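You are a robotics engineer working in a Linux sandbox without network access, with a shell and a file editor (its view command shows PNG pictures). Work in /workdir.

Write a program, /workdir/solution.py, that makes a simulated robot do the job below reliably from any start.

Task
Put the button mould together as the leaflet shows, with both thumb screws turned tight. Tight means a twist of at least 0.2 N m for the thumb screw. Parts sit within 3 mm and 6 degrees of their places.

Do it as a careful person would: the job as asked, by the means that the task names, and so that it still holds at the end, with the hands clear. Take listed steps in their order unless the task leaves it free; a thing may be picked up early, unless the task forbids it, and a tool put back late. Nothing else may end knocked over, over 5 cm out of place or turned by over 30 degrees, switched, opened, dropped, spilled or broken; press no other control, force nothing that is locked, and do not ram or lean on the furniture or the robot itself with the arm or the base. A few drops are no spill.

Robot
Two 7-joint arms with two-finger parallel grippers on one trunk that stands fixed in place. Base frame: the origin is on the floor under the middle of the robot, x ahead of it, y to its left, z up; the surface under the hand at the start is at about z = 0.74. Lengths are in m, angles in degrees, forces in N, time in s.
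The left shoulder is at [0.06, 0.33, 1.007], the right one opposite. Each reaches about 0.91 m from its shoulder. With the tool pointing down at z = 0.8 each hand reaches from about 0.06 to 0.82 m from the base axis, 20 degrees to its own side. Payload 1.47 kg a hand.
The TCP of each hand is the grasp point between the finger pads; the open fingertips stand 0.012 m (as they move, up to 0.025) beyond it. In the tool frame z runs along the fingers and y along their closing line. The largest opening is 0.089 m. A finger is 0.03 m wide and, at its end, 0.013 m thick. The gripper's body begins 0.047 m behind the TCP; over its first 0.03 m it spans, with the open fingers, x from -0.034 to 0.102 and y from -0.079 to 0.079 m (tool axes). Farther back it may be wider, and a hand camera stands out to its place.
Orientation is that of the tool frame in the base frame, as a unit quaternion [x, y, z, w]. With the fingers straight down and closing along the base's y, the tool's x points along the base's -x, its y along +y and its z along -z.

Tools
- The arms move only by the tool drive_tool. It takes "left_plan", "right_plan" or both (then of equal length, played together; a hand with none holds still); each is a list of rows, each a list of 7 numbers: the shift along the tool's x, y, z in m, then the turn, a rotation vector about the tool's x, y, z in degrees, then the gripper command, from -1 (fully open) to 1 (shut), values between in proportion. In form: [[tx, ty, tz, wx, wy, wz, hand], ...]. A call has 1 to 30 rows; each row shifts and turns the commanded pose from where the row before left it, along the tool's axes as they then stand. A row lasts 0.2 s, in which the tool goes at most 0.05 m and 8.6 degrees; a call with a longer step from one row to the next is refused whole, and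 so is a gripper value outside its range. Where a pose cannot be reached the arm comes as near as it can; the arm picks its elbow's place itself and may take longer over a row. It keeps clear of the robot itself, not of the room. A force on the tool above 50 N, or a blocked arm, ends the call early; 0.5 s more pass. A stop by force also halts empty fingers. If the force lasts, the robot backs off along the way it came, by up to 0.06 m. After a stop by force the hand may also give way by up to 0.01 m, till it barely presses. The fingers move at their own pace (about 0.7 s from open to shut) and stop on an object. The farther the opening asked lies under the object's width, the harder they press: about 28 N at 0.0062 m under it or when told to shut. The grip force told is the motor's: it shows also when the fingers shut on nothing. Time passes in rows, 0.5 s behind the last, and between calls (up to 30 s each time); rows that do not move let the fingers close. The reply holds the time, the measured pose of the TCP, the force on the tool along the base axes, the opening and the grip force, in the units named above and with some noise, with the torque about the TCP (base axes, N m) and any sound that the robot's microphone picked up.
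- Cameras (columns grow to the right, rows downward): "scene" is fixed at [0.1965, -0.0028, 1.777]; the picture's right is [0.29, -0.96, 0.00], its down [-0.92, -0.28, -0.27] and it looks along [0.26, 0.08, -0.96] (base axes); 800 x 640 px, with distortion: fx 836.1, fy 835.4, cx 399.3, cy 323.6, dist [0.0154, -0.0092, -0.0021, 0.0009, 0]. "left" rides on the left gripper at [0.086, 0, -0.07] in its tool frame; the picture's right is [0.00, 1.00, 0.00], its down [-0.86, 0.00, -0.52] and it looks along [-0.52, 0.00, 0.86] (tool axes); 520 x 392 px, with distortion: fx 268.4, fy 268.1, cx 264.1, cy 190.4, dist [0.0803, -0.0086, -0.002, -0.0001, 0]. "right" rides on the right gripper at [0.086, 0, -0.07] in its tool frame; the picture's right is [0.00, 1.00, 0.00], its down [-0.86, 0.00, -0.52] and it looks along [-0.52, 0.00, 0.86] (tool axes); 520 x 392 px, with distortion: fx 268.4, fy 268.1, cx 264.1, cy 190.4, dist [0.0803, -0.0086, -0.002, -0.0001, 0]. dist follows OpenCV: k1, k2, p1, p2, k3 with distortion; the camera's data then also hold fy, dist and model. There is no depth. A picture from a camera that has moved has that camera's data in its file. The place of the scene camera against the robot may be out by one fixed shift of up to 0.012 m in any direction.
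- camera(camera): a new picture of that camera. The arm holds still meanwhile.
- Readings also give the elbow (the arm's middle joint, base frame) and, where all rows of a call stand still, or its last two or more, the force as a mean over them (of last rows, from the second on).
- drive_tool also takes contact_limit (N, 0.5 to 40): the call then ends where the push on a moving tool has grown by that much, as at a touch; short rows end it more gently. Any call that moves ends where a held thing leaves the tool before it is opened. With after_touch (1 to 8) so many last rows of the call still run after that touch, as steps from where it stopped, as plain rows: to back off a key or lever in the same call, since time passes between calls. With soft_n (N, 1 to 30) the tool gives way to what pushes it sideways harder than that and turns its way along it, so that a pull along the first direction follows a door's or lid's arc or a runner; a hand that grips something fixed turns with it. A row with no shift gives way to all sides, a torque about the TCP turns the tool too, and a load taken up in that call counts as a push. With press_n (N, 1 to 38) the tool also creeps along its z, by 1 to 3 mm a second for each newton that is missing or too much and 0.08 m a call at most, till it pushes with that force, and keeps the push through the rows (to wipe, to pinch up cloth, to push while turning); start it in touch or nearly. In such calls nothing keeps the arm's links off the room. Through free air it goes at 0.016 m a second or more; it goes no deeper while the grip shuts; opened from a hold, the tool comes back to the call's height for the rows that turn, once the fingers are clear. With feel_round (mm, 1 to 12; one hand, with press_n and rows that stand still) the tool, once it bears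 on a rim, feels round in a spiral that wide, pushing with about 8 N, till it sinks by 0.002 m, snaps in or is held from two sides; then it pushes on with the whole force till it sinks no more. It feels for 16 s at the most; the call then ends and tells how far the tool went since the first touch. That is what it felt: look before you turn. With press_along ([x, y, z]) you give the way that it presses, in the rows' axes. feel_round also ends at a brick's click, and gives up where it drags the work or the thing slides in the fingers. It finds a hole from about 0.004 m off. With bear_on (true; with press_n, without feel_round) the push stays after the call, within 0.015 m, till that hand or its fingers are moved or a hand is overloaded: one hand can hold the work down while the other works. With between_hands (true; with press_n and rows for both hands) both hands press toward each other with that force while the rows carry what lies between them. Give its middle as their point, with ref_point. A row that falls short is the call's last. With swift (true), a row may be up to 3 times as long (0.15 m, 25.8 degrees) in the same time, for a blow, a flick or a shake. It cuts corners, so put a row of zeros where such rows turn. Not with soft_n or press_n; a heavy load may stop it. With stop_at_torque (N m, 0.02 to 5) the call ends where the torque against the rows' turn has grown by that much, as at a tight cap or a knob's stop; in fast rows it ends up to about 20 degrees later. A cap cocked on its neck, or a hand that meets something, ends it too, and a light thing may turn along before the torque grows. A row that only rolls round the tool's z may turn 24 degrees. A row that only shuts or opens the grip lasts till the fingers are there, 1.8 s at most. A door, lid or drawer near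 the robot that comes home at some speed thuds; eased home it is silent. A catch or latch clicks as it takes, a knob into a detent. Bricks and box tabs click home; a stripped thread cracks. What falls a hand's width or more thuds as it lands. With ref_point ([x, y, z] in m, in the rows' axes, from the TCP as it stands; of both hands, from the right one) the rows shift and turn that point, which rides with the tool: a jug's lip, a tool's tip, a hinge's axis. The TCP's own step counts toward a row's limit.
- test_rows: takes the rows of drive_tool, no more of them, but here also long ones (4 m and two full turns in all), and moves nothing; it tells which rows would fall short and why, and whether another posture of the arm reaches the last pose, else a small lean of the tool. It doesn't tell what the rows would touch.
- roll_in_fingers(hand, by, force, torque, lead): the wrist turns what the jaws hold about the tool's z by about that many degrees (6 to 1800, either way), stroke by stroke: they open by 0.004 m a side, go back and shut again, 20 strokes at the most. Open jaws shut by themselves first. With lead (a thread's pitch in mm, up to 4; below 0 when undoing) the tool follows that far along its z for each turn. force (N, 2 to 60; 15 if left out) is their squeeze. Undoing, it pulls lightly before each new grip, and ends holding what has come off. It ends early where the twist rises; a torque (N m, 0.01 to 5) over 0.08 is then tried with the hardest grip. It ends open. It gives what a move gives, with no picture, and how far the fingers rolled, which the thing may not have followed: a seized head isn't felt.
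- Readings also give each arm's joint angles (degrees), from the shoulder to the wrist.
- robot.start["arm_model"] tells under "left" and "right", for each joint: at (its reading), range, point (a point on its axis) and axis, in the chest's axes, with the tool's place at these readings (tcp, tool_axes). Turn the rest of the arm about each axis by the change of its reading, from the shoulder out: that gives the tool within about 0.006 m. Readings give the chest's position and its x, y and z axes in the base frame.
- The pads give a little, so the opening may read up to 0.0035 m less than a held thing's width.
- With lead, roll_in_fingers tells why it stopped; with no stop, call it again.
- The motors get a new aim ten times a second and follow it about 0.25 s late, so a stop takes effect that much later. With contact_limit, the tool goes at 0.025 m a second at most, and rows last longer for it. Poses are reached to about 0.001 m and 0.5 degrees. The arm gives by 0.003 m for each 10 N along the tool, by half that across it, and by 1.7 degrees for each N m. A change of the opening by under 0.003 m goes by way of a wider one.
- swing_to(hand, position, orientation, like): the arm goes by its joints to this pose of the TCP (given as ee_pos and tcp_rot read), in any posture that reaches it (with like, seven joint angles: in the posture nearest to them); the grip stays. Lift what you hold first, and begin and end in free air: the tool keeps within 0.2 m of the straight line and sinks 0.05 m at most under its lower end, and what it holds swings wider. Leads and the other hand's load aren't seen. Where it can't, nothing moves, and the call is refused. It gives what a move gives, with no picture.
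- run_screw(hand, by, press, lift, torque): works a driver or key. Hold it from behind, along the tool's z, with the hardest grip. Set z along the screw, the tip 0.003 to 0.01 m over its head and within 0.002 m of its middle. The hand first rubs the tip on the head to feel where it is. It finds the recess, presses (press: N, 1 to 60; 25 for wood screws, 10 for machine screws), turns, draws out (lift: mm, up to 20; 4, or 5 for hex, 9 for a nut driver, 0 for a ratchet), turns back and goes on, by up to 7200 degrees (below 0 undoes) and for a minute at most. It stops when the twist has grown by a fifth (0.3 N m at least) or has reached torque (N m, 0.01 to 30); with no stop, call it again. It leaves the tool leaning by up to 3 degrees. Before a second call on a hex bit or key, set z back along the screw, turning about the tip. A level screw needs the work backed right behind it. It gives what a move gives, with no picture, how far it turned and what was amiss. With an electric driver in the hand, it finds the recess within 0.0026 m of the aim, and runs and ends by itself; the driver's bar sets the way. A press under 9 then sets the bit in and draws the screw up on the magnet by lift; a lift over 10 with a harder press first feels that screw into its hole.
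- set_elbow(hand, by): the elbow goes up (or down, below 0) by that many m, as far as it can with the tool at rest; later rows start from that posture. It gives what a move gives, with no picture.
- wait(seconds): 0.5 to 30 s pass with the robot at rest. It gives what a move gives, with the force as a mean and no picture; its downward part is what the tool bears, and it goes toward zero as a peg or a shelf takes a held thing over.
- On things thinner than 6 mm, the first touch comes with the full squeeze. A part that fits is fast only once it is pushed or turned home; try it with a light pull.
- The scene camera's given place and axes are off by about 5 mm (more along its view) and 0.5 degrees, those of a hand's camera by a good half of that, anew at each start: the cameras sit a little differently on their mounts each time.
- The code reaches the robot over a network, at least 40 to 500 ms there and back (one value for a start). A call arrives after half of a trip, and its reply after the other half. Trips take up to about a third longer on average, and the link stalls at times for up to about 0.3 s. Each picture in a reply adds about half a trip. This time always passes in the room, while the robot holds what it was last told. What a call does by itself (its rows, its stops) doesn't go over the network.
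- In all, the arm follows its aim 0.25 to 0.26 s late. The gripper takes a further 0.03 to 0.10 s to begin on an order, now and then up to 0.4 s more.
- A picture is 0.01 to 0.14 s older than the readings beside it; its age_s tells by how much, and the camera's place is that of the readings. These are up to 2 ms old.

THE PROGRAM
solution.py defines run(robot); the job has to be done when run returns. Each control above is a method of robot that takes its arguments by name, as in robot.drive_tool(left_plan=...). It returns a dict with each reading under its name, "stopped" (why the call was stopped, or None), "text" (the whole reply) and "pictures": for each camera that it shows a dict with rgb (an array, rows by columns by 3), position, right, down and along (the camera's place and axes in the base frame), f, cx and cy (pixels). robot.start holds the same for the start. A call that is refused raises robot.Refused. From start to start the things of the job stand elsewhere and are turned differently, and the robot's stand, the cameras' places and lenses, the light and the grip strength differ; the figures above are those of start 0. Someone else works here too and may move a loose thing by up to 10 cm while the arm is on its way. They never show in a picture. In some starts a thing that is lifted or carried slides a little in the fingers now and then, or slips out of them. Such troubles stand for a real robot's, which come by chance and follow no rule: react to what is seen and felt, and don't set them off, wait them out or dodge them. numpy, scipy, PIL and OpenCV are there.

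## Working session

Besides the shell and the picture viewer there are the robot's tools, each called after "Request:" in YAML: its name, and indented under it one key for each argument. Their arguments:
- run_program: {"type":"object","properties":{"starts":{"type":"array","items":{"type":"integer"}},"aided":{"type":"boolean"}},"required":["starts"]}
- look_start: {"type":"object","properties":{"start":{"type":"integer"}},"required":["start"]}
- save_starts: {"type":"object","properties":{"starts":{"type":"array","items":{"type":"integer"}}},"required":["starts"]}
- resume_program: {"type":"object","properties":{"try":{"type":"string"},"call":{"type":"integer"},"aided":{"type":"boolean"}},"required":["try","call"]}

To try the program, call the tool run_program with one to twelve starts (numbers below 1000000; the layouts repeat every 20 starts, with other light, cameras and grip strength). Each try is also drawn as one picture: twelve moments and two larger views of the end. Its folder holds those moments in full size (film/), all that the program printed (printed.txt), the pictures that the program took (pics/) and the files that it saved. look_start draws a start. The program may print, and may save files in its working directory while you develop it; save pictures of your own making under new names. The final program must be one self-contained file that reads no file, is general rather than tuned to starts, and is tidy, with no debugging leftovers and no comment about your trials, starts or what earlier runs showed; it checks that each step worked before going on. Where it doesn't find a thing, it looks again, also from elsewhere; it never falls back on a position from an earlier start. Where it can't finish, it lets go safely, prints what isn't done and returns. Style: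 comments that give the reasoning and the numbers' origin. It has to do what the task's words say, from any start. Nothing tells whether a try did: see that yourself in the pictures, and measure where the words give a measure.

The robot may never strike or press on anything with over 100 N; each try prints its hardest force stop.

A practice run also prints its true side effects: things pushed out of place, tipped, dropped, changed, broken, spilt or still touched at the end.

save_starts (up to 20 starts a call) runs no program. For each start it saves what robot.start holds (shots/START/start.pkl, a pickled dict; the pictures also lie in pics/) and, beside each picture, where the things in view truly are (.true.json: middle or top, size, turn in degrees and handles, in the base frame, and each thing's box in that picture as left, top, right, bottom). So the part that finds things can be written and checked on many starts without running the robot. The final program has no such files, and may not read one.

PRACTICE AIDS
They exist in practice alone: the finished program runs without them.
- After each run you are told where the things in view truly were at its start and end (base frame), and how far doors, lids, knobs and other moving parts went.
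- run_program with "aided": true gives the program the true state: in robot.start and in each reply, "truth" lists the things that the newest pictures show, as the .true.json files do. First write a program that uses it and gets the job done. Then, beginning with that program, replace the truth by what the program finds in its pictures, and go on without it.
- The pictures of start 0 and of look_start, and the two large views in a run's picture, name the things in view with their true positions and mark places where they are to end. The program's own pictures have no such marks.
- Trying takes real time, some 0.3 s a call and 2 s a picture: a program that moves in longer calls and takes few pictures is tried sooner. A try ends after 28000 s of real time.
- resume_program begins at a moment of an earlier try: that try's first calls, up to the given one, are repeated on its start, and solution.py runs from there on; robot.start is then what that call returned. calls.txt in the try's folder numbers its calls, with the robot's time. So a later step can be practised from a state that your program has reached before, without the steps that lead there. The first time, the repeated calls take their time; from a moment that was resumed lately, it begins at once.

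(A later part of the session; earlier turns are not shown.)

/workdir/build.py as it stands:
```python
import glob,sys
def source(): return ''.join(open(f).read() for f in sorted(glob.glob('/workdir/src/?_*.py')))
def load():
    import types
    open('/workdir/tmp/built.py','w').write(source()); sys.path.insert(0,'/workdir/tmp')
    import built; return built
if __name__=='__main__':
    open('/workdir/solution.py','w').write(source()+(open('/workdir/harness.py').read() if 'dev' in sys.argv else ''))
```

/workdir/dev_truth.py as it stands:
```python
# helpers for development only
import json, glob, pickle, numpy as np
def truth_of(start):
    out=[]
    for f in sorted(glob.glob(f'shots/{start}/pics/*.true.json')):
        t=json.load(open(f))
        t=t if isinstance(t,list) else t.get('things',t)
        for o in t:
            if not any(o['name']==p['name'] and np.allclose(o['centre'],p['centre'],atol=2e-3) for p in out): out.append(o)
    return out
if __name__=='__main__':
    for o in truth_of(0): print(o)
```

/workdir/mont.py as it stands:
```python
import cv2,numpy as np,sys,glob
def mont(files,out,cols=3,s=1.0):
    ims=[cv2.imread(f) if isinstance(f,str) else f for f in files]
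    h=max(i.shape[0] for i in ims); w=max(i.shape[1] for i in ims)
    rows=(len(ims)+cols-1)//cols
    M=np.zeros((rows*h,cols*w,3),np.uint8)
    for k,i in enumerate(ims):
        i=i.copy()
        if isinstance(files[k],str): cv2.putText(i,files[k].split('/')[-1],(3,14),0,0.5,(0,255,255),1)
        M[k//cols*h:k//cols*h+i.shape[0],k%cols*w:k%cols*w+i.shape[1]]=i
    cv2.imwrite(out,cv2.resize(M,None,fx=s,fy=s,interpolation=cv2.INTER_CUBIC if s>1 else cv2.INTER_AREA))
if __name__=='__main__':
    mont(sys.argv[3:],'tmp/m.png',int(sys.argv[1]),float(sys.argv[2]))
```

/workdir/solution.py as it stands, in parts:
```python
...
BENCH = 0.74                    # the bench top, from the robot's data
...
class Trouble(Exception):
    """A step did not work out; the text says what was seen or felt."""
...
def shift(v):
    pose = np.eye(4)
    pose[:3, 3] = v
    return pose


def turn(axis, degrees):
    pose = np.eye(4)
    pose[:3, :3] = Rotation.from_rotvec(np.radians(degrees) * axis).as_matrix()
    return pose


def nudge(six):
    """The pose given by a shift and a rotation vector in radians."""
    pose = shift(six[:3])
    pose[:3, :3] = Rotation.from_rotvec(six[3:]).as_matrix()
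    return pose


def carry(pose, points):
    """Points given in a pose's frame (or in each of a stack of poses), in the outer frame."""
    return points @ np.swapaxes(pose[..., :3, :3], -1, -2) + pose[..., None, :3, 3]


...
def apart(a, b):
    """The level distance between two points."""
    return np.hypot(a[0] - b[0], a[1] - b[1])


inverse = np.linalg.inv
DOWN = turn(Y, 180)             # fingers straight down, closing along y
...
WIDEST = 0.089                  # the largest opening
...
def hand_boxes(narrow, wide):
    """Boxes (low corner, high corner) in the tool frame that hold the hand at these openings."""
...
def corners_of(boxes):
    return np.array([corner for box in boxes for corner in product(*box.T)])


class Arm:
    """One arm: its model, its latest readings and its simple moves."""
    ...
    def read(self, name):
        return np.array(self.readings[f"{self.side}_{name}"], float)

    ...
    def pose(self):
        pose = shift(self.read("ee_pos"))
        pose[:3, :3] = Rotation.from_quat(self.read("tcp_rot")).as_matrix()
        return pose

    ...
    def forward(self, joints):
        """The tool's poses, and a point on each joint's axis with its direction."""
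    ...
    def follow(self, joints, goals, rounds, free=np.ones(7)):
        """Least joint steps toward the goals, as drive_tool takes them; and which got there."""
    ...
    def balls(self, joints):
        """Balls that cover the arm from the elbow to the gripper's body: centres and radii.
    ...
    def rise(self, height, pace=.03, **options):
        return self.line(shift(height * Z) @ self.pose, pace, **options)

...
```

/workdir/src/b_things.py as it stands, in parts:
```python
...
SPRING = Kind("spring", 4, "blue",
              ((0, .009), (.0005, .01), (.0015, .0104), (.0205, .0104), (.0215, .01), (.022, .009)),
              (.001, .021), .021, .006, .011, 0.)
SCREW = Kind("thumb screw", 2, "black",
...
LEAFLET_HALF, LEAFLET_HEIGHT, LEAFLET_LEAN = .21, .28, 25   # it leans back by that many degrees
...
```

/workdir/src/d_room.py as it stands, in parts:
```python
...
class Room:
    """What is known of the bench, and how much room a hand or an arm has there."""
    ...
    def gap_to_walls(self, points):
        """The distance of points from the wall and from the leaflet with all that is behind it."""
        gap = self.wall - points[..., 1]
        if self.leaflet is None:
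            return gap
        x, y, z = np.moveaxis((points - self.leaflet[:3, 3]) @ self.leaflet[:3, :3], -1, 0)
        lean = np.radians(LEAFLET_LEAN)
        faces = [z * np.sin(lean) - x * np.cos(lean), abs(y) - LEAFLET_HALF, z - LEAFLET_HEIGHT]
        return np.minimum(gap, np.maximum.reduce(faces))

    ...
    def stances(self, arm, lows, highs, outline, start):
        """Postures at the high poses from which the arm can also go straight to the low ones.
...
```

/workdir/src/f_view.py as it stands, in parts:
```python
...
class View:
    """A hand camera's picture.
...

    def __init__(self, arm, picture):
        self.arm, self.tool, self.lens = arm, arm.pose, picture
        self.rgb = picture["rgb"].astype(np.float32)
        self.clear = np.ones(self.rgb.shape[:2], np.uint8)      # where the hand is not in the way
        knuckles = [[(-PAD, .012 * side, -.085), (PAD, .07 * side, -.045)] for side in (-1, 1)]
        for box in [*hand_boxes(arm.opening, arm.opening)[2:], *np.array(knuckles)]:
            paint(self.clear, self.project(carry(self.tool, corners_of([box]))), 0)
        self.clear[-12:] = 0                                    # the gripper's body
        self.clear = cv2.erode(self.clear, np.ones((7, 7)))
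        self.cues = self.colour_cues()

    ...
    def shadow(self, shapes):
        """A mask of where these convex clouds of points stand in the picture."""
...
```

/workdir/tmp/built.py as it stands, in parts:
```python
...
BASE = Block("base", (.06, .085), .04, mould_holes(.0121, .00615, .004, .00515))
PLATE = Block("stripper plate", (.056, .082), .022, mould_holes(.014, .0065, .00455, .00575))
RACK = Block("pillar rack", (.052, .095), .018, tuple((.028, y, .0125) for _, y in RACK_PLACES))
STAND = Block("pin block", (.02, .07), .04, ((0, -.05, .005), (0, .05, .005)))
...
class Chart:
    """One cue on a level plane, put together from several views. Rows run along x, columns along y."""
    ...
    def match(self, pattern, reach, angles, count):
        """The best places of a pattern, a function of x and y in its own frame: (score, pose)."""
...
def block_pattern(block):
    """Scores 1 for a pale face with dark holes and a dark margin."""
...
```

```bash
cd /workdir && python3 - <<'E'
import pickle,numpy as np,cv2
for s in range(20):
    r=pickle.load(open(f'shots/{s}/start.pkl','rb')); print(s,r['left_ee_pos'],r['right_ee_pos'],np.round(r['left_joint angles']),np.round(r['right_joint angles']))
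print(r['arm_model']['left']['range'])
from dev_truth import truth_of
for s in range(20):
    T=truth_of(s)
    print(s,' '.join(f"{o['name'].split()[-1][:3]}({o['centre'][0]*100:.0f},{o['centre'][1]*100:.0f})" for o in sorted(T,key=lambda o:o['name'])))
E
```

```text
0 [0.4877, 0.3693, 1.0045] [0.4546, -0.0865, 1.0496] [-52. -12.  43. 120.   9.  69. 167.] [  26.   -3.    5.  107.    0.   76. -149.]
1 [0.4495, 0.2883, 1.0463] [0.4594, -0.0567, 1.0109] [-58. -30.  51. 120.  23.  81. 165.] [  31.    1.    4.  108.   -0.   71. -146.]
2 [0.4406, 0.4586, 1.0915] [0.4597, 0.0539, 1.0287] [-54. -17.  29. 112.   8.  84. 154.] [  40.   15.    4.   88.   -1.   77. -135.]
3 [0.3878, 0.3671, 1.0858] [0.5043, -0.0172, 0.9995] [-63. -41.  38. 123.  24.  91. 148.] [  15.   14.   23.   95.   -6.   72. -141.]
4 [0.3957, 0.2402, 1.0871] [0.3771, -0.1057, 1.0939] [  22.  -25.   -6.  122.   -2.   84. -162.] [  51.  -18.  -13.  114.   -4.   84. -141.]
5 [0.445, 0.4514, 1.0906] [0.4623, 0.022, 1.0692] [-63. -19.  38. 111.  12.  84. 152.] [  35.   11.    8.   86.   -2.   82. -138.]
6 [0.406, 0.357, 1.0981] [0.5091, -0.0083, 0.9909] [-48. -31.  31. 119.  16.  88. 159.] [  14.   16.   25.   94.   -7.   71. -140.]
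7 [0.4096, 0.3427, 1.0407] [0.4627, 0.0111, 1.0275] [-38. -30.  29. 129.  14.  78. 164.] [  31.   10.   11.   95.   -2.   75. -138.]
8 [0.4047, 0.4188, 1.0762] [0.5103, -0.0251, 1.0874] [-40. -26.  20. 122.   9.  82. 157.] [  18.   14.   20.   80.   -5.   86. -143.]
9 [0.4487, 0.4575, 1.021] [0.4625, -0.0147, 1.055] [-57. -16.  35. 122.  10.  72. 153.] [  25.    6.   14.   95.   -2.   79. -141.]
10 [0.3758, 0.3427, 1.0982] [0.3815, -0.0872, 1.0806] [-44. -37.  28. 123.  16.  90. 159.] [  46.  -15.   -8.  114.   -2.   81. -141.]
11 [0.5037, 0.4184, 0.9998] [0.385, -0.0737, 1.0942] [  64.   63. -112.  111.   57.   98.  125.] [  37.  -12.    2.  109.    0.   83. -142.]
12 [0.4245, 0.4055, 1.0984] [0.4614, -0.0344, 1.0232] [-68. -30.  42. 115.  19.  88. 149.] [  27.    4.   10.  103.   -1.   73. -143.]
13 [0.5048, 0.3915, 0.989] [0.3828, -0.0826, 1.0813] [-62.  -8.  52. 118.   7.  66. 167.] [  46.  -14.   -8.  113.   -2.   81. -141.]
14 [0.4806, 0.3974, 1.0597] [0.3899, -0.0362, 1.0757] [-85. -27.  62. 112.  24.  83. 150.] [  37.   -7.    4.  107.    0.   80. -139.]
15 [0.491, 0.3392, 1.0651] [0.4565, -0.0763, 1.0331] [-71. -21.  59. 110.  18.  81. 164.] [  27.   -2.    5.  108.    0.   74. -148.]
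16 [0.3967, 0.3575, 1.0983] [0.3884, -0.0481, 1.0882] [-57. -36.  36. 120.  20.  91. 154.] [  37.   -9.    4.  107.    1.   82. -140.]
17 [0.269, 0.3766, 1.0408] [0.4594, 0.0571, 1.0341] [-58. -63.  25. 144.  22.  96. 136.] [  41.   16.    4.   86.   -1.   78. -135.]
18 [0.4076, 0.3452, 1.057] [0.4615, -0.0326, 1.0099] [-59. -38.  42. 126.  24.  85. 154.] [  28.    4.    9.  105.   -1.   71. -143.]
19 [0.3975, 0.3749, 1.0751] [0.4627, -0.0143, 1.0607] [-55. -35.  34. 124.  19.  86. 153.] [  26.    7.   14.   94.   -2.   80. -141.]
[[-175.0, 175.0], [-116.0, 118.0], [-175.0, 175.0], [-3.0, 181.0], [-175.0, 175.0], [-95.0, 178.0], [-175.0, 175.0]]
0 pin(57,0) cor(34,41) cor(48,42) cor(56,30) cor(54,13) spr(57,37) spr(34,6) spr(57,20) spr(33,28) pil(44,33) pil(44,29) pil(43,24) pil(43,19) pla(43,-31) scr(35,19) scr(60,-18)
1 pin(68,-8) cor(46,18) cor(45,9) cor(66,12) cor(60,-15) spr(47,36) spr(66,20) spr(44,25) spr(81,40) pil(54,34) pil(54,29) pil(54,25) pil(53,20) pla(52,-30) scr(67,-22) scr(43,1)
2 pin(52,7) cor(56,36) cor(62,6) cor(31,26) cor(35,43) spr(50,47) spr(62,34) spr(35,48) spr(62,-1) pil(40,37) pil(40,32) pil(40,27) pil(41,23) pla(41,-23) scr(57,25) scr(28,8)
3 pin(54,-10) cor(52,36) cor(59,5) cor(29,-11) cor(60,-4) spr(48,30) spr(62,34) spr(54,10) spr(27,32) pil(35,29) pil(35,25) pil(36,20) pil(37,15) pla(36,-32) scr(58,14) scr(51,18)
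4 pin(68,-13) cor(69,22) cor(68,17) cor(66,29) cor(76,0) spr(70,8) spr(56,36) spr(61,37) spr(46,39) pil(53,29) pil(53,24) pil(52,20) pil(52,15) pla(56,-32) scr(44,19) scr(49,-16)
5 pin(47,2) cor(31,17) cor(46,31) cor(26,26) cor(52,34) spr(46,22) spr(37,17) spr(47,16) spr(25,16) pil(32,38) pil(32,33) pil(32,29) pil(32,24) pla(47,-17) scr(52,18) scr(54,2)
6 pin(52,-6) cor(24,18) cor(49,11) cor(56,23) cor(22,26) spr(43,17) spr(52,16) spr(25,11) spr(30,13) pil(32,33) pil(32,28) pil(32,24) pil(32,19) pla(32,-30) scr(56,30) scr(24,-12)
7 pin(52,1) cor(29,24) cor(57,30) cor(47,15) cor(61,10) spr(52,32) spr(36,14) spr(52,15) spr(56,21) pil(35,34) pil(35,29) pil(35,24) pil(35,20) pla(51,-24) scr(49,24) scr(58,-6)
8 pin(57,5) cor(52,28) cor(63,8) cor(33,21) cor(62,22) spr(62,38) spr(42,51) spr(33,38) spr(56,23) pil(39,39) pil(40,34) pil(40,30) pil(40,25) pla(47,-19) scr(61,16) scr(66,1)
9 pin(47,0) cor(23,44) cor(51,26) cor(64,33) cor(30,19) spr(42,22) spr(55,20) spr(23,34) spr(61,39) pil(31,38) pil(31,34) pil(31,29) pil(31,24) pla(37,-20) scr(55,9) scr(54,-3)
10 pin(67,4) cor(80,27) cor(44,39) cor(63,42) cor(49,21) spr(74,42) spr(77,22) spr(68,41) spr(44,29) pil(55,31) pil(57,27) pil(59,23) pil(60,18) pla(66,-29) scr(74,11) scr(43,10)
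11 pin(51,-4) cor(33,13) cor(41,13) cor(33,40) cor(25,31) spr(39,39) spr(27,17) spr(48,25) spr(40,-15) pil(32,33) pil(32,28) pil(32,24) pil(32,19) pla(32,-29) scr(56,30) scr(51,-28)
12 pin(60,2) cor(49,18) cor(57,37) cor(57,46) cor(34,-7) spr(53,23) spr(33,9) spr(39,17) spr(36,24) pil(42,38) pil(42,33) pil(42,29) pil(42,24) pla(51,-20) scr(59,10) scr(58,17)
13 pin(58,2) cor(56,26) cor(64,24) cor(62,34) cor(56,37) spr(33,23) spr(54,17) spr(68,33) spr(41,38) pil(40,27) pil(40,23) pil(40,18) pil(40,13) pla(54,-28) scr(32,12) scr(34,-7)
14 pin(52,-3) cor(49,34) cor(51,16) cor(41,43) cor(51,42) spr(48,21) spr(67,38) spr(55,26) spr(31,23) pil(37,33) pil(37,28) pil(37,24) pil(37,19) pla(46,-29) scr(39,-14) scr(38,12)
15 pin(68,0) cor(65,13) cor(68,38) cor(73,14) cor(75,7) spr(80,34) spr(44,28) spr(50,14) spr(71,-10) pil(51,36) pil(52,31) pil(53,27) pil(54,22) pla(53,-28) scr(68,-22) scr(56,-15)
16 pin(53,-4) cor(37,42) cor(64,38) cor(29,27) cor(61,7) spr(28,21) spr(47,22) spr(65,32) spr(57,34) pil(36,32) pil(36,28) pil(36,23) pil(36,18) pla(52,-29) scr(52,11) scr(58,-4)
17 pin(49,-4) cor(64,39) cor(57,31) cor(46,15) cor(48,22) spr(26,41) spr(41,42) spr(49,31) spr(24,8) pil(37,36) pil(36,32) pil(35,27) pil(34,23) pla(43,-28) scr(26,25) scr(26,14)
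18 pin(57,2) cor(65,19) cor(68,31) cor(57,41) cor(44,13) spr(64,12) spr(49,14) spr(62,3) spr(59,32) pil(43,35) pil(43,30) pil(43,26) pil(44,21) pla(49,-32) scr(36,20) scr(64,-6)
19 pin(57,-1) cor(56,31) cor(77,19) cor(34,19) cor(62,13) spr(35,40) spr(64,5) spr(43,12) spr(65,-10) pil(42,33) pil(42,28) pil(42,24) pil(42,19) pla(51,-23) scr(64,-16) scr(64,26)
```

```bash
cd /workdir && python3 - <<'E'
s=open('src/b_things.py').read()
s=s.replace('''((0, .009), (.0005, .01), (.0015, .0104), (.0205, .0104), (.0215, .01), (.022, .009)),
              (.001, .021), .021''','''((0, .0075), (.001, .0095), (.0025, .0104), (.0195, .0104), (.021, .0095), (.022, .0075)),
              (.0025, .0195), .021''')
open('src/b_things.py','w').write(s)
s=open('src/d_room.py').read()
s=s.replace('''        if self.leaflet is None:
            return gap
''','''        if self.leaflet is None:        # until it is seen, it may stand anywhere well ahead
            return np.minimum(gap, np.maximum(points[..., 2] - BENCH - LEAFLET_HEIGHT, .5 - points[..., 0]))
''')
open('src/d_room.py','w').write(s)
s=open('src/f_view.py').read()
s=s.replace('''    def __init__(self, arm, picture):
''','''    def __init__(self, arm, picture, other):
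''')
s=s.replace('''        self.clear = cv2.erode(self.clear, np.ones((7, 7)))
''','''        cube = np.array([*product((-1, 1), repeat=3)])
        centres, radii = other.balls(other.joints[None])
        self.clear &= 1 - self.shadow([*(centres[0, :, None] + radii[:, None, None] * cube),
                                       *(carry(other.pose, corners_of([box])) for box in hand_boxes(0, WIDEST))])
        self.clear = cv2.erode(self.clear, np.ones((7, 7)))
''')
s=s.replace("# where the hand is not in the way","# where no hand or arm is in the way")
open('src/f_view.py','w').write(s)
E
cat > src/h_hands.py <<'E'


# ---------------------------------------------------------------- moving about

class Hands:
    """Both arms, moved only along ways that the room allows."""

    def __init__(self, robot):
        self.robot = robot
        readings = dict(robot.start)
        self.left, self.right = self.arms = [Arm(robot, readings, side) for side in ("left", "right")]
        self.room = Room(self.arms)

    def other(self, arm):
        return self.right if arm is self.left else self.left

    def by_nearness(self, point):
        return sorted(self.arms, key=lambda arm: apart(arm.points[0], point))

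    def look(self, arm):
        return View(arm, self.robot.camera(camera=arm.side)["pictures"][arm.side], self.other(arm))

    def swing(self, arm, joints, goal, halvings=3):
        """One swing. The robot may refuse a long one that it takes in pieces."""
        try:
            stopped = arm.swing(joints, goal)
        except self.robot.Refused as refusal:
            if not halvings:
                raise Trouble(f"the {arm.side} arm refused a swing: {refusal}") from None
            half = (arm.joints + joints) / 2
            self.swing(arm, half, arm.forward(half[None])[0][0], halvings - 1)
            return self.swing(arm, joints, goal, halvings - 1)
        if stopped:
            raise Trouble(f"a swing of the {arm.side} arm was stopped: {stopped}")

    def go(self, arm, joints, goal):
        route = self.room.route(arm, joints)
        if route is None:
            raise Trouble(f"the {arm.side} arm has no free way")
        for via in route[:-1]:
            self.swing(arm, via, arm.forward(via[None])[0][0])
        self.swing(arm, joints, goal)

    def go_to_any(self, arm, poses):
        """Goes to the handiest of these poses; tells whether there was one."""
        poses = np.array(poses)
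        outline = corners_of(hand_boxes(arm.opening, arm.opening))
        for _, k, joints in self.room.stances(arm, poses, poses, outline, arm.joints)[:4]:
            if self.room.route(arm, joints) is not None:
                self.go(arm, joints, poses[k])
                return True
        return False

    def park(self, arm):
        """Draws a hand back to its own side, high above all that stands on the bench."""
        spot = np.array([.3, .3, 1.08] if arm is self.left else [.33, -.42, 1.08])
        if np.linalg.norm(arm.pose[:3, 3] - spot) > .02:
            self.go_to_any(arm, [shift(spot) @ turn(Z, 180) @ DOWN])

    def look_down(self, arm, x, y, height):
        """A picture from straight above a point, or None if the hand cannot get there."""
        for yaws in ((180,), (150, 210), (120, 240, 90, 270, 0)):
            cameras = [shift((x, y, BENCH + height)) @ turn(Z, yaw) @ DOWN @ turn(Z, 90) for yaw in yaws]
            if self.go_to_any(arm, np.array(cameras) @ inverse(arm.camera)):
                return self.look(arm)
        return None
E
cat > harness.py <<'E'


# ================================================================ development only
import pickle, sys, time, traceback
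np.set_printoptions(suppress=True, precision=2, linewidth=200)
LOG = []

class Spy:
    def __init__(s, robot): s.r = robot; s.start = robot.start; s.Refused = robot.Refused; s.n = 0; s.f = open('trace.txt', 'w')
    def __getattr__(s, name):
        def call(**k):
            try: r = getattr(s.r, name)(**k)
            except s.Refused as e:
                print('  REFUSED', name, e, file=s.f, flush=True); raise
            s.n += 1
            LOG.append(dict(name=name, args=k, reply=dict(r), n=s.n))
            if name != 'camera':
                h = k.get('hand') or ('left' if 'left_plan' in k else 'right')
                opts = {a: (np.round(b, 2).tolist() if isinstance(b, list) else b) for a, b in k.items() if not a.endswith('_plan') and a not in ('position', 'orientation', 'hand', 'like', 'press_along')}
                print(f"  #{s.n} {name} {h} t={r['time']}", np.array(r[h + '_ee_pos']) * 1000, 'F', r[h + '_force'], 'o', r[h + '_opening'], opts, '|', r['stopped'] or '', {a: b for a, b in r.items() if 'sound' in a or 'hear' in a or 'first touch' in a or 'rolled' in a} or '', file=s.f, flush=True)
            else: print(f"  #{s.n} camera {k['camera']}", file=s.f, flush=True)
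            return r
        return call

def note(*a):
    print('NOTE', *a, file=SPY.f, flush=True)

_run = run
def run(robot):
    global SPY
    SPY = Spy(robot); t = time.time()
    try: _run(SPY)
    except Exception: traceback.print_exc(file=sys.stdout)
    pickle.dump([dict(name='start', reply=dict(robot.start), n=0)] + LOG, open('log.pkl', 'wb'))
    print('calls', SPY.n, 'sim', max([e['reply'].get('time', 0) for e in LOG] + [0]), 'real', round(time.time() - t), 'cpu', round(time.process_time()))
E
cat > tmp/probe_survey.py <<'E'

def run(robot):
    H = Hands(robot)
    for arm in H.arms:
        if arm.pose[2, 3] < 1.05: arm.rise(1.06 - arm.pose[2, 3])
    H.park(H.right)
    for x, y in ((.38, .3), (.64, .3), (.64, .05), (.38, .05)):
        v = H.look_down(H.left, x, y, .43)
        if v is None: print('no view', x, y)
    H.park(H.left)
    for x, y in ((.64, -.24), (.38, -.24)):
        v = H.look_down(H.right, x, y, .43)
        if v is None: print('no view', x, y)
E
cat > tmp/mk.py <<'E'
import sys; sys.path.insert(0,'/workdir'); import build
open('/workdir/solution.py','w').write(build.source()+open(sys.argv[1]).read()+open('/workdir/harness.py').read())
E
python3 tmp/mk.py tmp/probe_survey.py
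cat > fake.py <<'E'
"""Kinematic stand-in for the robot, to catch bugs before spending simulator time."""
import pickle, numpy as np, sys, importlib.util
from scipy.spatial.transform import Rotation
class Refused(Exception): pass
class Fake:
    Refused=Refused
    def __init__(s,S,start):
        s.start=pickle.load(open(f'/workdir/shots/{start}/start.pkl','rb')); s.S=S
        s.r={k:v for k,v in s.start.items() if k not in('pictures','arm_model')}
        s.arms={h:S.Arm(s,s.r,h) for h in('left','right')}
    def set(s,h,q):
        P=s.arms[h].forward(q[None])[0][0]
        s.r[h+'_ee_pos']=P[:3,3].round(4).tolist(); s.r[h+'_tcp_rot']=Rotation.from_matrix(P[:3,:3]).as_quat().tolist(); s.r[h+'_joint angles']=np.degrees(q).tolist()
    def reply(s): return dict(s.r,stopped=None,text='',pictures={})
    def swing_to(s,hand,position,orientation,like):
        s.set(hand,np.radians(like)); s.r['time']+=3; return s.reply()
    def drive_tool(s,left_plan=None,right_plan=None,**k):
        h='left' if left_plan else 'right'; a=s.arms[h]; P=a.pose; q=a.joints[None]
        rows=left_plan or right_plan; assert len(rows)<=30
        for row in rows:
            assert np.linalg.norm(row[:3])<=.05 and np.linalg.norm(row[3:6])<=8.6,row
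            P=P@s.S.nudge(np.r_[row[:3],np.radians(row[3:6])]); q,ok=a.follow(q,P[None],4); assert ok[0]
        s.set(h,q[0]); s.r[h+'_opening']=(1-row[6])/2*.089; s.r['time']+=.2*len(rows)+.7
        return s.reply()
    def camera(s,camera): return dict(pictures={camera:s.start['pictures'][camera]},stopped=None,text='')
    def roll_in_fingers(s,**k): return dict(s.reply(),stopped='tight')
if __name__=='__main__':
    import solution as S, os
    os.chdir('tmp')
    for k in sys.argv[1:]: S.LOG.clear(); S.run(Fake(S,int(k)))
E
python3 fake.py $(seq 0 19); cat tmp/trace.txt
```

```text
calls 16 sim 26.0 real 0 cpu 1
calls 16 sim 26.0 real 0 cpu 2
calls 15 sim 25.1 real 0 cpu 2
calls 15 sim 25.3 real 0 cpu 2
calls 15 sim 27.0 real 0 cpu 3
calls 14 sim 24.0 real 0 cpu 3
calls 15 sim 25.3 real 0 cpu 3
calls 16 sim 26.0 real 0 cpu 4
calls 14 sim 24.0 real 0 cpu 4
calls 15 sim 25.1 real 0 cpu 5
calls 14 sim 24.0 real 0 cpu 5
calls 16 sim 28.3 real 1 cpu 5
calls 15 sim 25.1 real 0 cpu 6
calls 15 sim 25.3 real 0 cpu 6
calls 14 sim 24.0 real 0 cpu 7
calls 15 sim 24.9 real 0 cpu 7
calls 15 sim 27.0 real 0 cpu 7
calls 16 sim 25.8 real 0 cpu 8
calls 15 sim 25.1 real 0 cpu 8
calls 14 sim 24.0 real 0 cpu 9
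  #1 swing_to right t=3.0 [ 330. -420. 1080.] F [1.3, 0.5, -0.9] o 0.0889 {} |  
  #2 swing_to left t=6.0 [ 342.3  300.4 1065.6] F [0.3, -0.1, -0.6] o 0.0889 {} |  
  #3 camera left
  #4 swing_to left t=9.0 [ 602.3  300.4 1065.6] F [0.3, -0.1, -0.6] o 0.0889 {} |  
  #5 camera left
  #6 swing_to left t=12.0 [ 602.3   50.4 1065.6] F [0.3, -0.1, -0.6] o 0.0889 {} |  
  #7 camera left
  #8 swing_to left t=15.0 [ 342.3   50.4 1065.6] F [0.3, -0.1, -0.6] o 0.0889 {} |  
  #9 camera left
  #10 swing_to left t=18.0 [ 300.  300. 1080.] F [0.3, -0.1, -0.6] o 0.0889 {} |  
  #11 swing_to right t=21.0 [ 602.4 -238.4 1065.9] F [1.3, 0.5, -0.9] o 0.0889 {} |  
  #12 camera right
  #13 swing_to right t=24.0 [ 342.4 -238.4 1065.9] F [1.3, 0.5, -0.9] o 0.0889 {} |  
  #14 camera right
```

Request:
run_program:
  starts: [1,2,11,17]

```text
start 1: the program ran to its end; ended at 27 s after 16 calls; force stops 0; side effects: none; picture: runs/011_start1/film.png
truly, at the start (base frame, m): guide pillar middle [0.541, 0.341, 0.778], turned 87.0 degrees; copper core middle [0.464, 0.185, 0.773], turned 124.0 degrees; die spring middle [0.466, 0.357, 0.751], turned 153.0 degrees; guide pillar middle [0.538, 0.294, 0.778], turned 87.0 degrees; copper core middle [0.446, 0.087, 0.773], turned 91.0 degrees; die spring middle [0.656, 0.204, 0.751], turned 144.0 degrees; guide pillar middle [0.535, 0.248, 0.778], turned 87.0 degrees; copper core middle [0.664, 0.123, 0.773], turned -140.0 degrees; die spring middle [0.445, 0.252, 0.751], turned -113.0 degrees; guide pillar middle [0.533, 0.201, 0.778], turned 87.0 degrees; copper core middle [0.6, -0.154, 0.773], turned 32.0 degrees; die spring middle [0.807, 0.398, 0.751], turned 117.0 degrees; brass locating pin middle [0.679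, -0.076, 0.771], turned 92.0 degrees; stripper plate middle [0.515, -0.295, 0.777], turned -62.0 degrees; thumb screw middle [0.674, -0.22, 0.75], turned 4.0 degrees; thumb screw middle [0.428, 0.008, 0.75], turned -26.0 degrees
truly, at the end (base frame, m): guide pillar middle [0.541, 0.341, 0.778], turned 87.0 degrees; copper core middle [0.464, 0.185, 0.773], turned 124.0 degrees; die spring middle [0.466, 0.357, 0.751], turned 153.0 degrees; guide pillar middle [0.538, 0.294, 0.778], turned 87.0 degrees; copper core middle [0.446, 0.087, 0.773], turned 91.0 degrees; die spring middle [0.656, 0.204, 0.751], turned 144.0 degrees; guide pillar middle [0.535, 0.248, 0.778], turned 87.0 degrees; copper core middle [0.664, 0.123, 0.773], turned -140.0 degrees; die spring middle [0.445, 0.252, 0.751], turned -113.0 degrees; guide pillar middle [0.533, 0.201, 0.778], turned 87.0 degrees; copper core middle [0.6, -0.154, 0.773], turned 32.0 degrees; die spring middle [0.807, 0.398, 0.751], turned 117.0 degrees; brass locating pin middle [0.679, -0.076, 0.771], turned 92.0 degrees; stripper plate middle [0.515, -0.295, 0.777], turned -62.0 degrees; thumb screw middle [0.674, -0.22, 0.75], turned 4.0 degrees; thumb screw middle [0.428, 0.008, 0.75], turned -26.0 degrees
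calls 16 sim 26.1 real 32 cpu 1

start 2: the program ran to its end; ended at 24 s after 15 calls; force stops 0; side effects: none; picture: runs/011_start2/film.png
truly, at the start (base frame, m): guide pillar middle [0.395, 0.368, 0.778], turned 96.0 degrees; copper core middle [0.559, 0.355, 0.773], turned -17.0 degrees; die spring middle [0.505, 0.471, 0.751], turned 83.0 degrees; guide pillar middle [0.4, 0.321, 0.778], turned 96.0 degrees; copper core middle [0.617, 0.055, 0.773], turned -153.0 degrees; die spring middle [0.622, 0.343, 0.751], turned 64.0 degrees; guide pillar middle [0.405, 0.274, 0.778], turned 96.0 degrees; copper core middle [0.312, 0.258, 0.773], turned -18.0 degrees; die spring middle [0.35, 0.483, 0.751], turned 173.0 degrees; guide pillar middle [0.41, 0.228, 0.778], turned 96.0 degrees; copper core middle [0.353, 0.426, 0.773], turned 130.0 degrees; die spring middle [0.616, -0.013, 0.751], turned -85.0 degrees; brass locating pin middle [0.515, 0.068, 0.771], turned 93.0 degrees; stripper plate middle [0.408, -0.229, 0.777], turned -97.0 degrees; thumb screw middle [0.567, 0.252, 0.75], turned -115.0 degrees; thumb screw middle [0.277, 0.081, 0.75], turned -150.0 degrees
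truly, at the end (base frame, m): guide pillar middle [0.395, 0.368, 0.778], turned 96.0 degrees; copper core middle [0.559, 0.355, 0.773], turned -17.0 degrees; die spring middle [0.505, 0.471, 0.751], turned 83.0 degrees; guide pillar middle [0.4, 0.321, 0.778], turned 96.0 degrees; copper core middle [0.617, 0.055, 0.773], turned -153.0 degrees; die spring middle [0.622, 0.343, 0.751], turned 64.0 degrees; guide pillar middle [0.405, 0.274, 0.778], turned 96.0 degrees; copper core middle [0.312, 0.258, 0.773], turned -18.0 degrees; die spring middle [0.35, 0.483, 0.751], turned 173.0 degrees; guide pillar middle [0.41, 0.228, 0.778], turned 96.0 degrees; copper core middle [0.353, 0.426, 0.773], turned 130.0 degrees; die spring middle [0.616, -0.013, 0.751], turned -85.0 degrees; brass locating pin middle [0.515, 0.068, 0.771], turned 93.0 degrees; stripper plate middle [0.408, -0.229, 0.777], turned -97.0 degrees; thumb screw middle [0.567, 0.252, 0.75], turned -115.0 degrees; thumb screw middle [0.277, 0.081, 0.75], turned -150.0 degrees
calls 15 sim 23.2 real 29 cpu 1

start 11: the program ran to its end; ended at 24 s after 16 calls; force stops 0; side effects: none; picture: runs/011_start11/film.png
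truly, at the start (base frame, m): guide pillar middle [0.322, 0.33, 0.778], turned 90.0 degrees; copper core middle [0.326, 0.131, 0.773], turned 179.0 degrees; die spring middle [0.392, 0.393, 0.751], turned -7.0 degrees; guide pillar middle [0.322, 0.283, 0.778], turned 90.0 degrees; copper core middle [0.413, 0.131, 0.773], turned 119.0 degrees; die spring middle [0.272, 0.166, 0.751], turned -178.0 degrees; guide pillar middle [0.322, 0.236, 0.778], turned 90.0 degrees; copper core middle [0.329, 0.395, 0.773], turned -129.0 degrees; die spring middle [0.479, 0.253, 0.751], turned -70.0 degrees; guide pillar middle [0.322, 0.189, 0.778], turned 90.0 degrees; copper core middle [0.254, 0.307, 0.773], turned -118.0 degrees; die spring middle [0.395, -0.153, 0.751], turned 44.0 degrees; brass locating pin middle [0.51, -0.036, 0.771], turned 112.0 degrees; stripper plate middle [0.318, -0.286, 0.777], turned -66.0 degrees; thumb screw middle [0.557, 0.295, 0.75], turned -151.0 degrees; thumb screw middle [0.51, -0.28, 0.75], turned -64.0 degrees
truly, at the end (base frame, m): guide pillar middle [0.322, 0.33, 0.778], turned 90.0 degrees; copper core middle [0.326, 0.131, 0.773], turned 179.0 degrees; die spring middle [0.392, 0.393, 0.751], turned -7.0 degrees; guide pillar middle [0.322, 0.283, 0.778], turned 90.0 degrees; copper core middle [0.413, 0.131, 0.773], turned 119.0 degrees; die spring middle [0.272, 0.166, 0.751], turned -178.0 degrees; guide pillar middle [0.322, 0.236, 0.778], turned 90.0 degrees; copper core middle [0.329, 0.395, 0.773], turned -129.0 degrees; die spring middle [0.479, 0.253, 0.751], turned -70.0 degrees; guide pillar middle [0.322, 0.189, 0.778], turned 90.0 degrees; copper core middle [0.254, 0.307, 0.773], turned -118.0 degrees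; die spring middle [0.395, -0.153, 0.751], turned 44.0 degrees; brass locating pin middle [0.51, -0.036, 0.771], turned 112.0 degrees; stripper plate middle [0.318, -0.286, 0.777], turned -66.0 degrees; thumb screw middle [0.557, 0.295, 0.75], turned -151.0 degrees; thumb screw middle [0.51, -0.28, 0.75], turned -64.0 degrees
calls 16 sim 23.4 real 31 cpu 1

start 17: the program ran to its end; ended at 24 s after 16 calls; force stops 0; side effects: none; picture: runs/011_start17/film.png
truly, at the start (base frame, m): guide pillar middle [0.368, 0.364, 0.778], turned 77.0 degrees; copper core middle [0.645, 0.393, 0.773], turned -98.0 degrees; die spring middle [0.255, 0.408, 0.751], turned -107.0 degrees; guide pillar middle [0.357, 0.318, 0.778], turned 77.0 degrees; copper core middle [0.567, 0.308, 0.773], turned 171.0 degrees; die spring middle [0.412, 0.424, 0.751], turned -94.0 degrees; guide pillar middle [0.346, 0.272, 0.778], turned 77.0 degrees; copper core middle [0.461, 0.147, 0.773], turned -163.0 degrees; die spring middle [0.489, 0.309, 0.751], turned 15.0 degrees; guide pillar middle [0.336, 0.227, 0.778], turned 77.0 degrees; copper core middle [0.484, 0.223, 0.773], turned 91.0 degrees; die spring middle [0.245, 0.081, 0.751], turned 161.0 degrees; brass locating pin middle [0.487, -0.045, 0.771], turned 85.0 degrees; stripper plate middle [0.427, -0.277, 0.777], turned -56.0 degrees; thumb screw middle [0.26, 0.247, 0.75], turned -9.0 degrees; thumb screw middle [0.259, 0.144, 0.75], turned -88.0 degrees
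truly, at the end (base frame, m): guide pillar middle [0.368, 0.364, 0.778], turned 77.0 degrees; copper core middle [0.645, 0.393, 0.773], turned -98.0 degrees; die spring middle [0.255, 0.408, 0.751], turned -107.0 degrees; guide pillar middle [0.357, 0.318, 0.778], turned 77.0 degrees; copper core middle [0.567, 0.308, 0.773], turned 171.0 degrees; die spring middle [0.412, 0.424, 0.751], turned -94.0 degrees; guide pillar middle [0.346, 0.272, 0.778], turned 77.0 degrees; copper core middle [0.461, 0.147, 0.773], turned -163.0 degrees; die spring middle [0.489, 0.309, 0.751], turned 15.0 degrees; guide pillar middle [0.336, 0.227, 0.778], turned 77.0 degrees; copper core middle [0.484, 0.223, 0.773], turned 91.0 degrees; die spring middle [0.245, 0.081, 0.751], turned 161.0 degrees; brass locating pin middle [0.487, -0.045, 0.771], turned 85.0 degrees; stripper plate middle [0.427, -0.277, 0.777], turned -56.0 degrees; thumb screw middle [0.26, 0.247, 0.75], turned -9.0 degrees; thumb screw middle [0.259, 0.144, 0.75], turned -88.0 degrees
calls 16 sim 23.7 real 31 cpu 1
```

```bash
ls /workdir/runs
```

```text
002_start0
003_start0
004_start0
005_start0
006_start0
007_start0
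008_start0
009_start0
011_start1
011_start11
011_start17
011_start2
```

```bash
cd /workdir && cat > dev_log.py <<'E'
import pickle, sys, types, re, numpy as np
sys.path.insert(0,'/workdir')
import build; S=build.load()
def logviews(run):
    """arms (mount zero) and a View for each picture of a logged run"""
    L=pickle.load(open(f'/workdir/runs/{run}/log.pkl','rb'))
    if L[0]['name']=='start': r=L[0]['reply']; L=L[1:]
    else: r=pickle.load(open(f'/workdir/shots/{run.split("start")[1]}/start.pkl','rb'))
    rob=types.SimpleNamespace(start=r); rd=dict(r)
    arms={h:S.Arm(rob,rd,h) for h in('left','right')}; out=[]
    for e in L:
        r=e['reply']
        if e['name']=='camera':
            h=e['args']['camera']
            if h=='scene': continue
            v=S.View(arms[h],r['pictures'][h],arms['right' if h=='left' else 'left']); v.n=e['n']; v.truth=r.get('truth'); v.opening=arms[h].opening; v.rd=dict(rd); out.append(v)
        else: rd.update({k:v for k,v in r.items() if k.startswith(('left_','right_'))})
    return arms,out
def bgr(v): return np.ascontiguousarray(v.rgb[...,::-1].astype(np.uint8))
def show(v):
    c=v.cues; im=np.zeros(v.rgb.shape)
    for k,col in dict(mat=(0,90,0),pale=(150,150,150),copper=(0,110,255),blue=(255,60,0),black=(200,0,200)).items(): im+=c[k][...,None]*col
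    im[v.clear==0]=im[v.clear==0]*.3+30
    return np.clip(im,0,255).astype(np.uint8)
E
python3 - <<'E'
from dev_log import *
from mont import mont
ims=[]
for r in ('011_start1','011_start17'):
    arms,V=logviews(r); ims+=[bgr(v) for v in V]
mont(ims,'tmp/m.png',4,.95)
E
```

```text
(no output)
```

View /workdir/tmp/m.png

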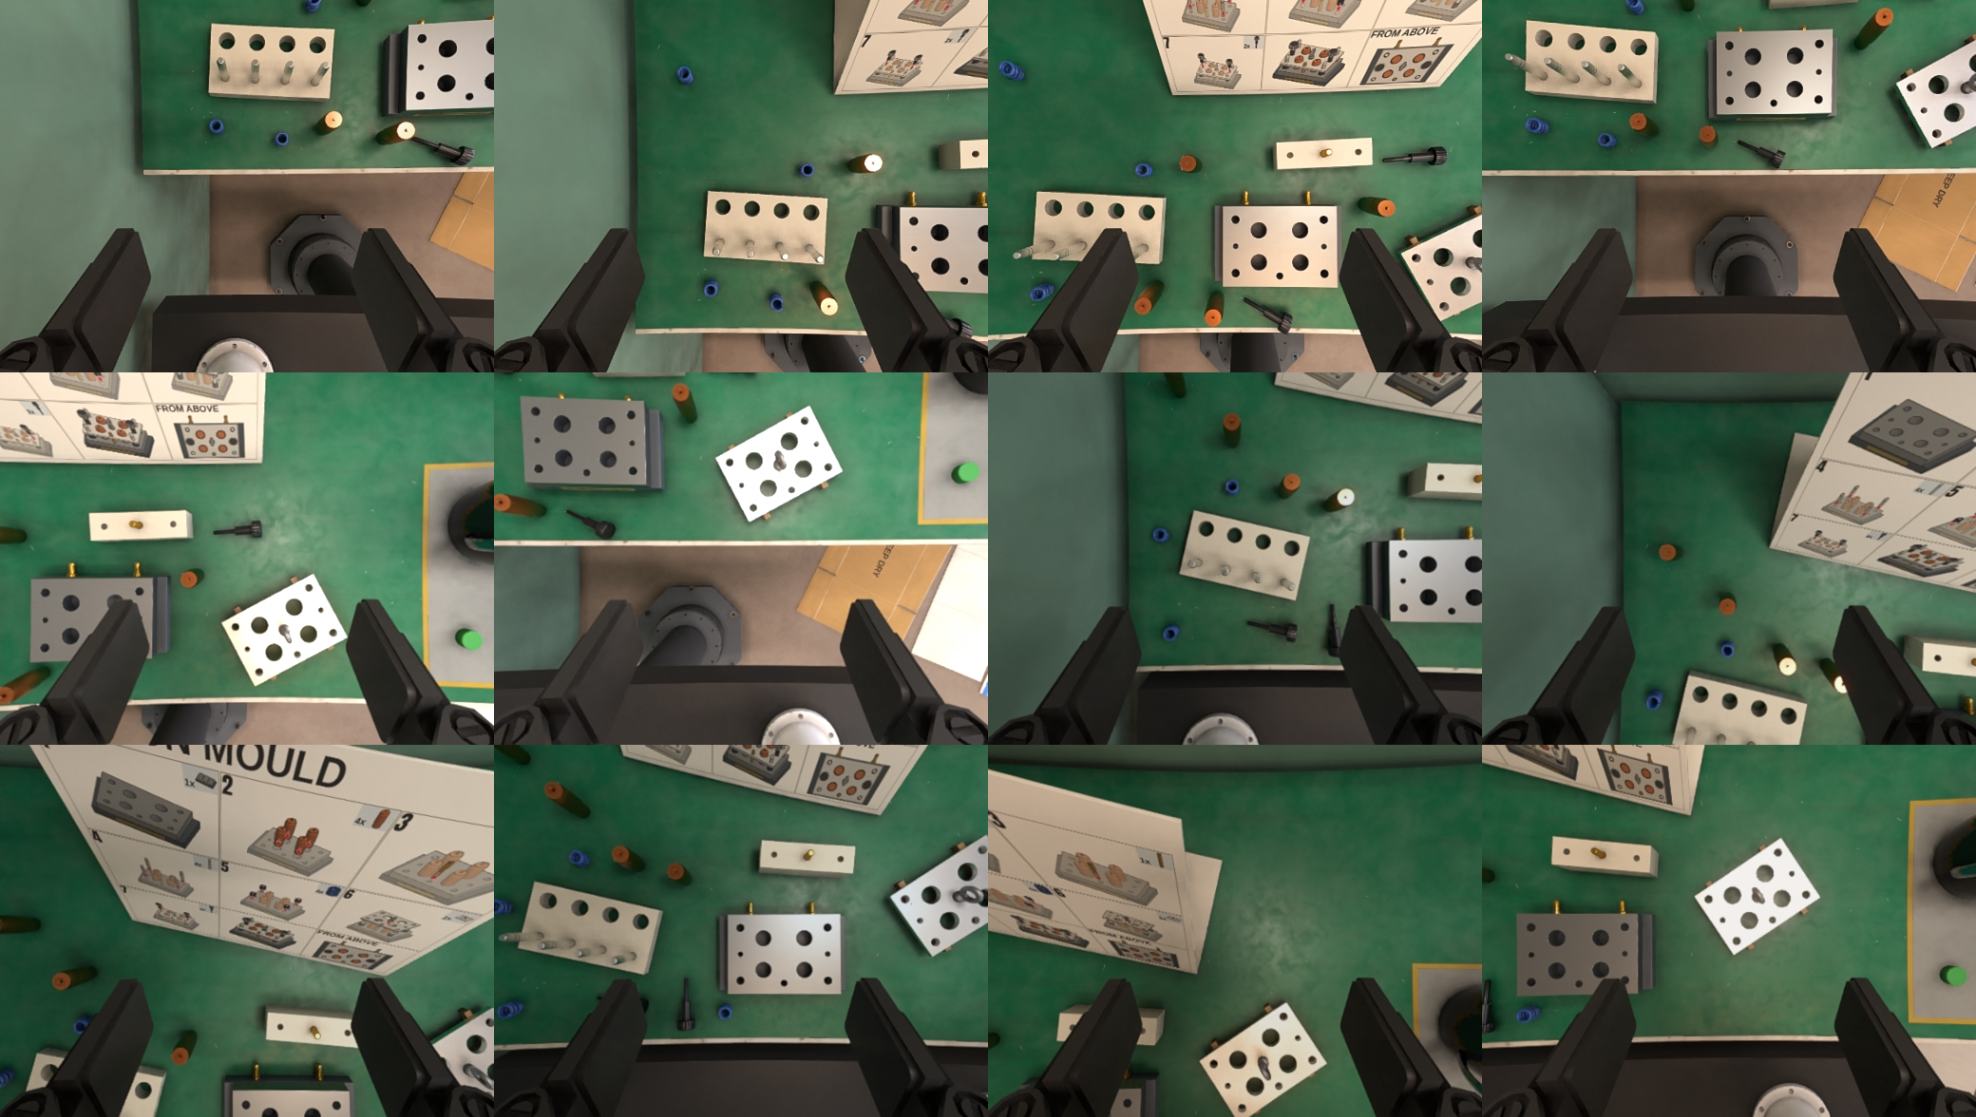

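```bash
cd /workdir && cat > tmp/t6.py <<'E'
import sys; sys.path.insert(0,'/workdir')
from dev_log import *
from built import *
from mont import mont
import time
np.set_printoptions(precision=2,suppress=True,linewidth=200)
W=((.1,-.55),(.95,.65))
ims=[]
for r in ('011_start1','011_start2','011_start11','011_start17'):
    arms,V=logviews(r)
    for cue,h in (('pale',.04),('mat',0),('copper',.062),('black',.01),('blue',.02)):
        t=time.time(); c=Chart(V,cue,h,W,.002); im=(c.values*255).astype(np.uint8); im[c.seen<1e-3]=60
        ims.append(cv2.cvtColor(im[::-1,::-1].copy(),cv2.COLOR_GRAY2BGR))
    print(time.time()-t)
    for b in (BASE,PLATE,RACK,STAND):
        t=time.time(); c=Chart(V,'pale',b.top,W,.002); f=c.match(block_pattern(b),np.hypot(*b.half)+.012,range(0,360 if b is RACK else 180,4),3)
        print(r,b.name,[(round(s,2),(p[:2,3]*1000).round().tolist(),round(np.degrees(np.arctan2(p[1,0],p[0,0])))) for s,p in f],round(time.time()-t,1))
mont(ims,'tmp/m.png',5,.66)
E
python3 tmp/t6.py
```

```text
0.27297329902648926
011_start1 base [(np.float64(0.58), [542.0, -12.0], 0), (np.float64(0.51), [520.0, -290.0], 28), (np.float64(0.32), [542.0, 52.0], 0)] 1.5
011_start1 stripper plate [(np.float64(0.54), [520.0, -294.0], 28), (np.float64(0.35), [566.0, 282.0], 176), (np.float64(0.31), [550.0, -350.0], 28)] 1.4
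011_start1 pillar rack [(np.float64(0.66), [566.0, 268.0], -4), (np.float64(0.5), [904.0, -168.0], 0), (np.float64(0.49), [310.0, -536.0], -88)] 2.7
011_start1 pin block [(np.float64(0.6), [682.0, -78.0], 0), (np.float64(0.47), [726.0, -514.0], 88), (np.float64(0.46), [554.0, -340.0], 120)] 1.3
0.26819276809692383
011_start2 base [(np.float64(0.61), [392.0, 38.0], 0), (np.float64(0.43), [412.0, -232.0], 172), (np.float64(0.34), [392.0, -26.0], 0)] 1.4
011_start2 stripper plate [(np.float64(0.62), [412.0, -232.0], 172), (np.float64(0.36), [420.0, -170.0], 172), (np.float64(0.35), [388.0, 40.0], 0)] 1.5
011_start2 pillar rack [(np.float64(0.65), [430.0, 300.0], 4), (np.float64(0.53), [246.0, -292.0], 0), (np.float64(0.51), [376.0, -480.0], 88)] 2.7
011_start2 pin block [(np.float64(0.49), [414.0, -292.0], 84), (np.float64(0.49), [134.0, -324.0], 0), (np.float64(0.48), [562.0, -472.0], 88)] 1.3
0.24088740348815918
011_start11 base [(np.float64(0.67), [338.0, -10.0], 0), (np.float64(0.55), [322.0, -282.0], 24), (np.float64(0.35), [338.0, 54.0], 0)] 1.4
011_start11 stripper plate [(np.float64(0.58), [318.0, -286.0], 24), (np.float64(0.37), [348.0, 274.0], 0), (np.float64(0.32), [344.0, -342.0], 24)] 1.4
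011_start11 pillar rack [(np.float64(0.63), [346.0, 260.0], 0), (np.float64(0.47), [278.0, -298.0], -156), (np.float64(0.45), [358.0, -268.0], 24)] 2.7
011_start11 pin block [(np.float64(0.52), [358.0, -334.0], 116), (np.float64(0.49), [518.0, -516.0], 88), (np.float64(0.48), [308.0, -222.0], 112)] 1.3
0.28649044036865234
011_start17 base [(np.float64(0.67), [338.0, -10.0], 0), (np.float64(0.38), [430.0, -276.0], 36), (np.float64(0.35), [338.0, 52.0], 0)] 1.5
011_start17 stripper plate [(np.float64(0.44), [426.0, -278.0], 32), (np.float64(0.35), [382.0, 302.0], 168), (np.float64(0.3), [330.0, -10.0], 0)] 1.5
011_start17 pillar rack [(np.float64(0.69), [376.0, 288.0], -12), (np.float64(0.46), [388.0, -304.0], -148), (np.float64(0.45), [642.0, 148.0], 168)] 2.8
011_start17 pin block [(np.float64(0.5), [516.0, -516.0], 88), (np.float64(0.48), [482.0, -46.0], 0), (np.float64(0.46), [348.0, 54.0], 88)] 1.3
```

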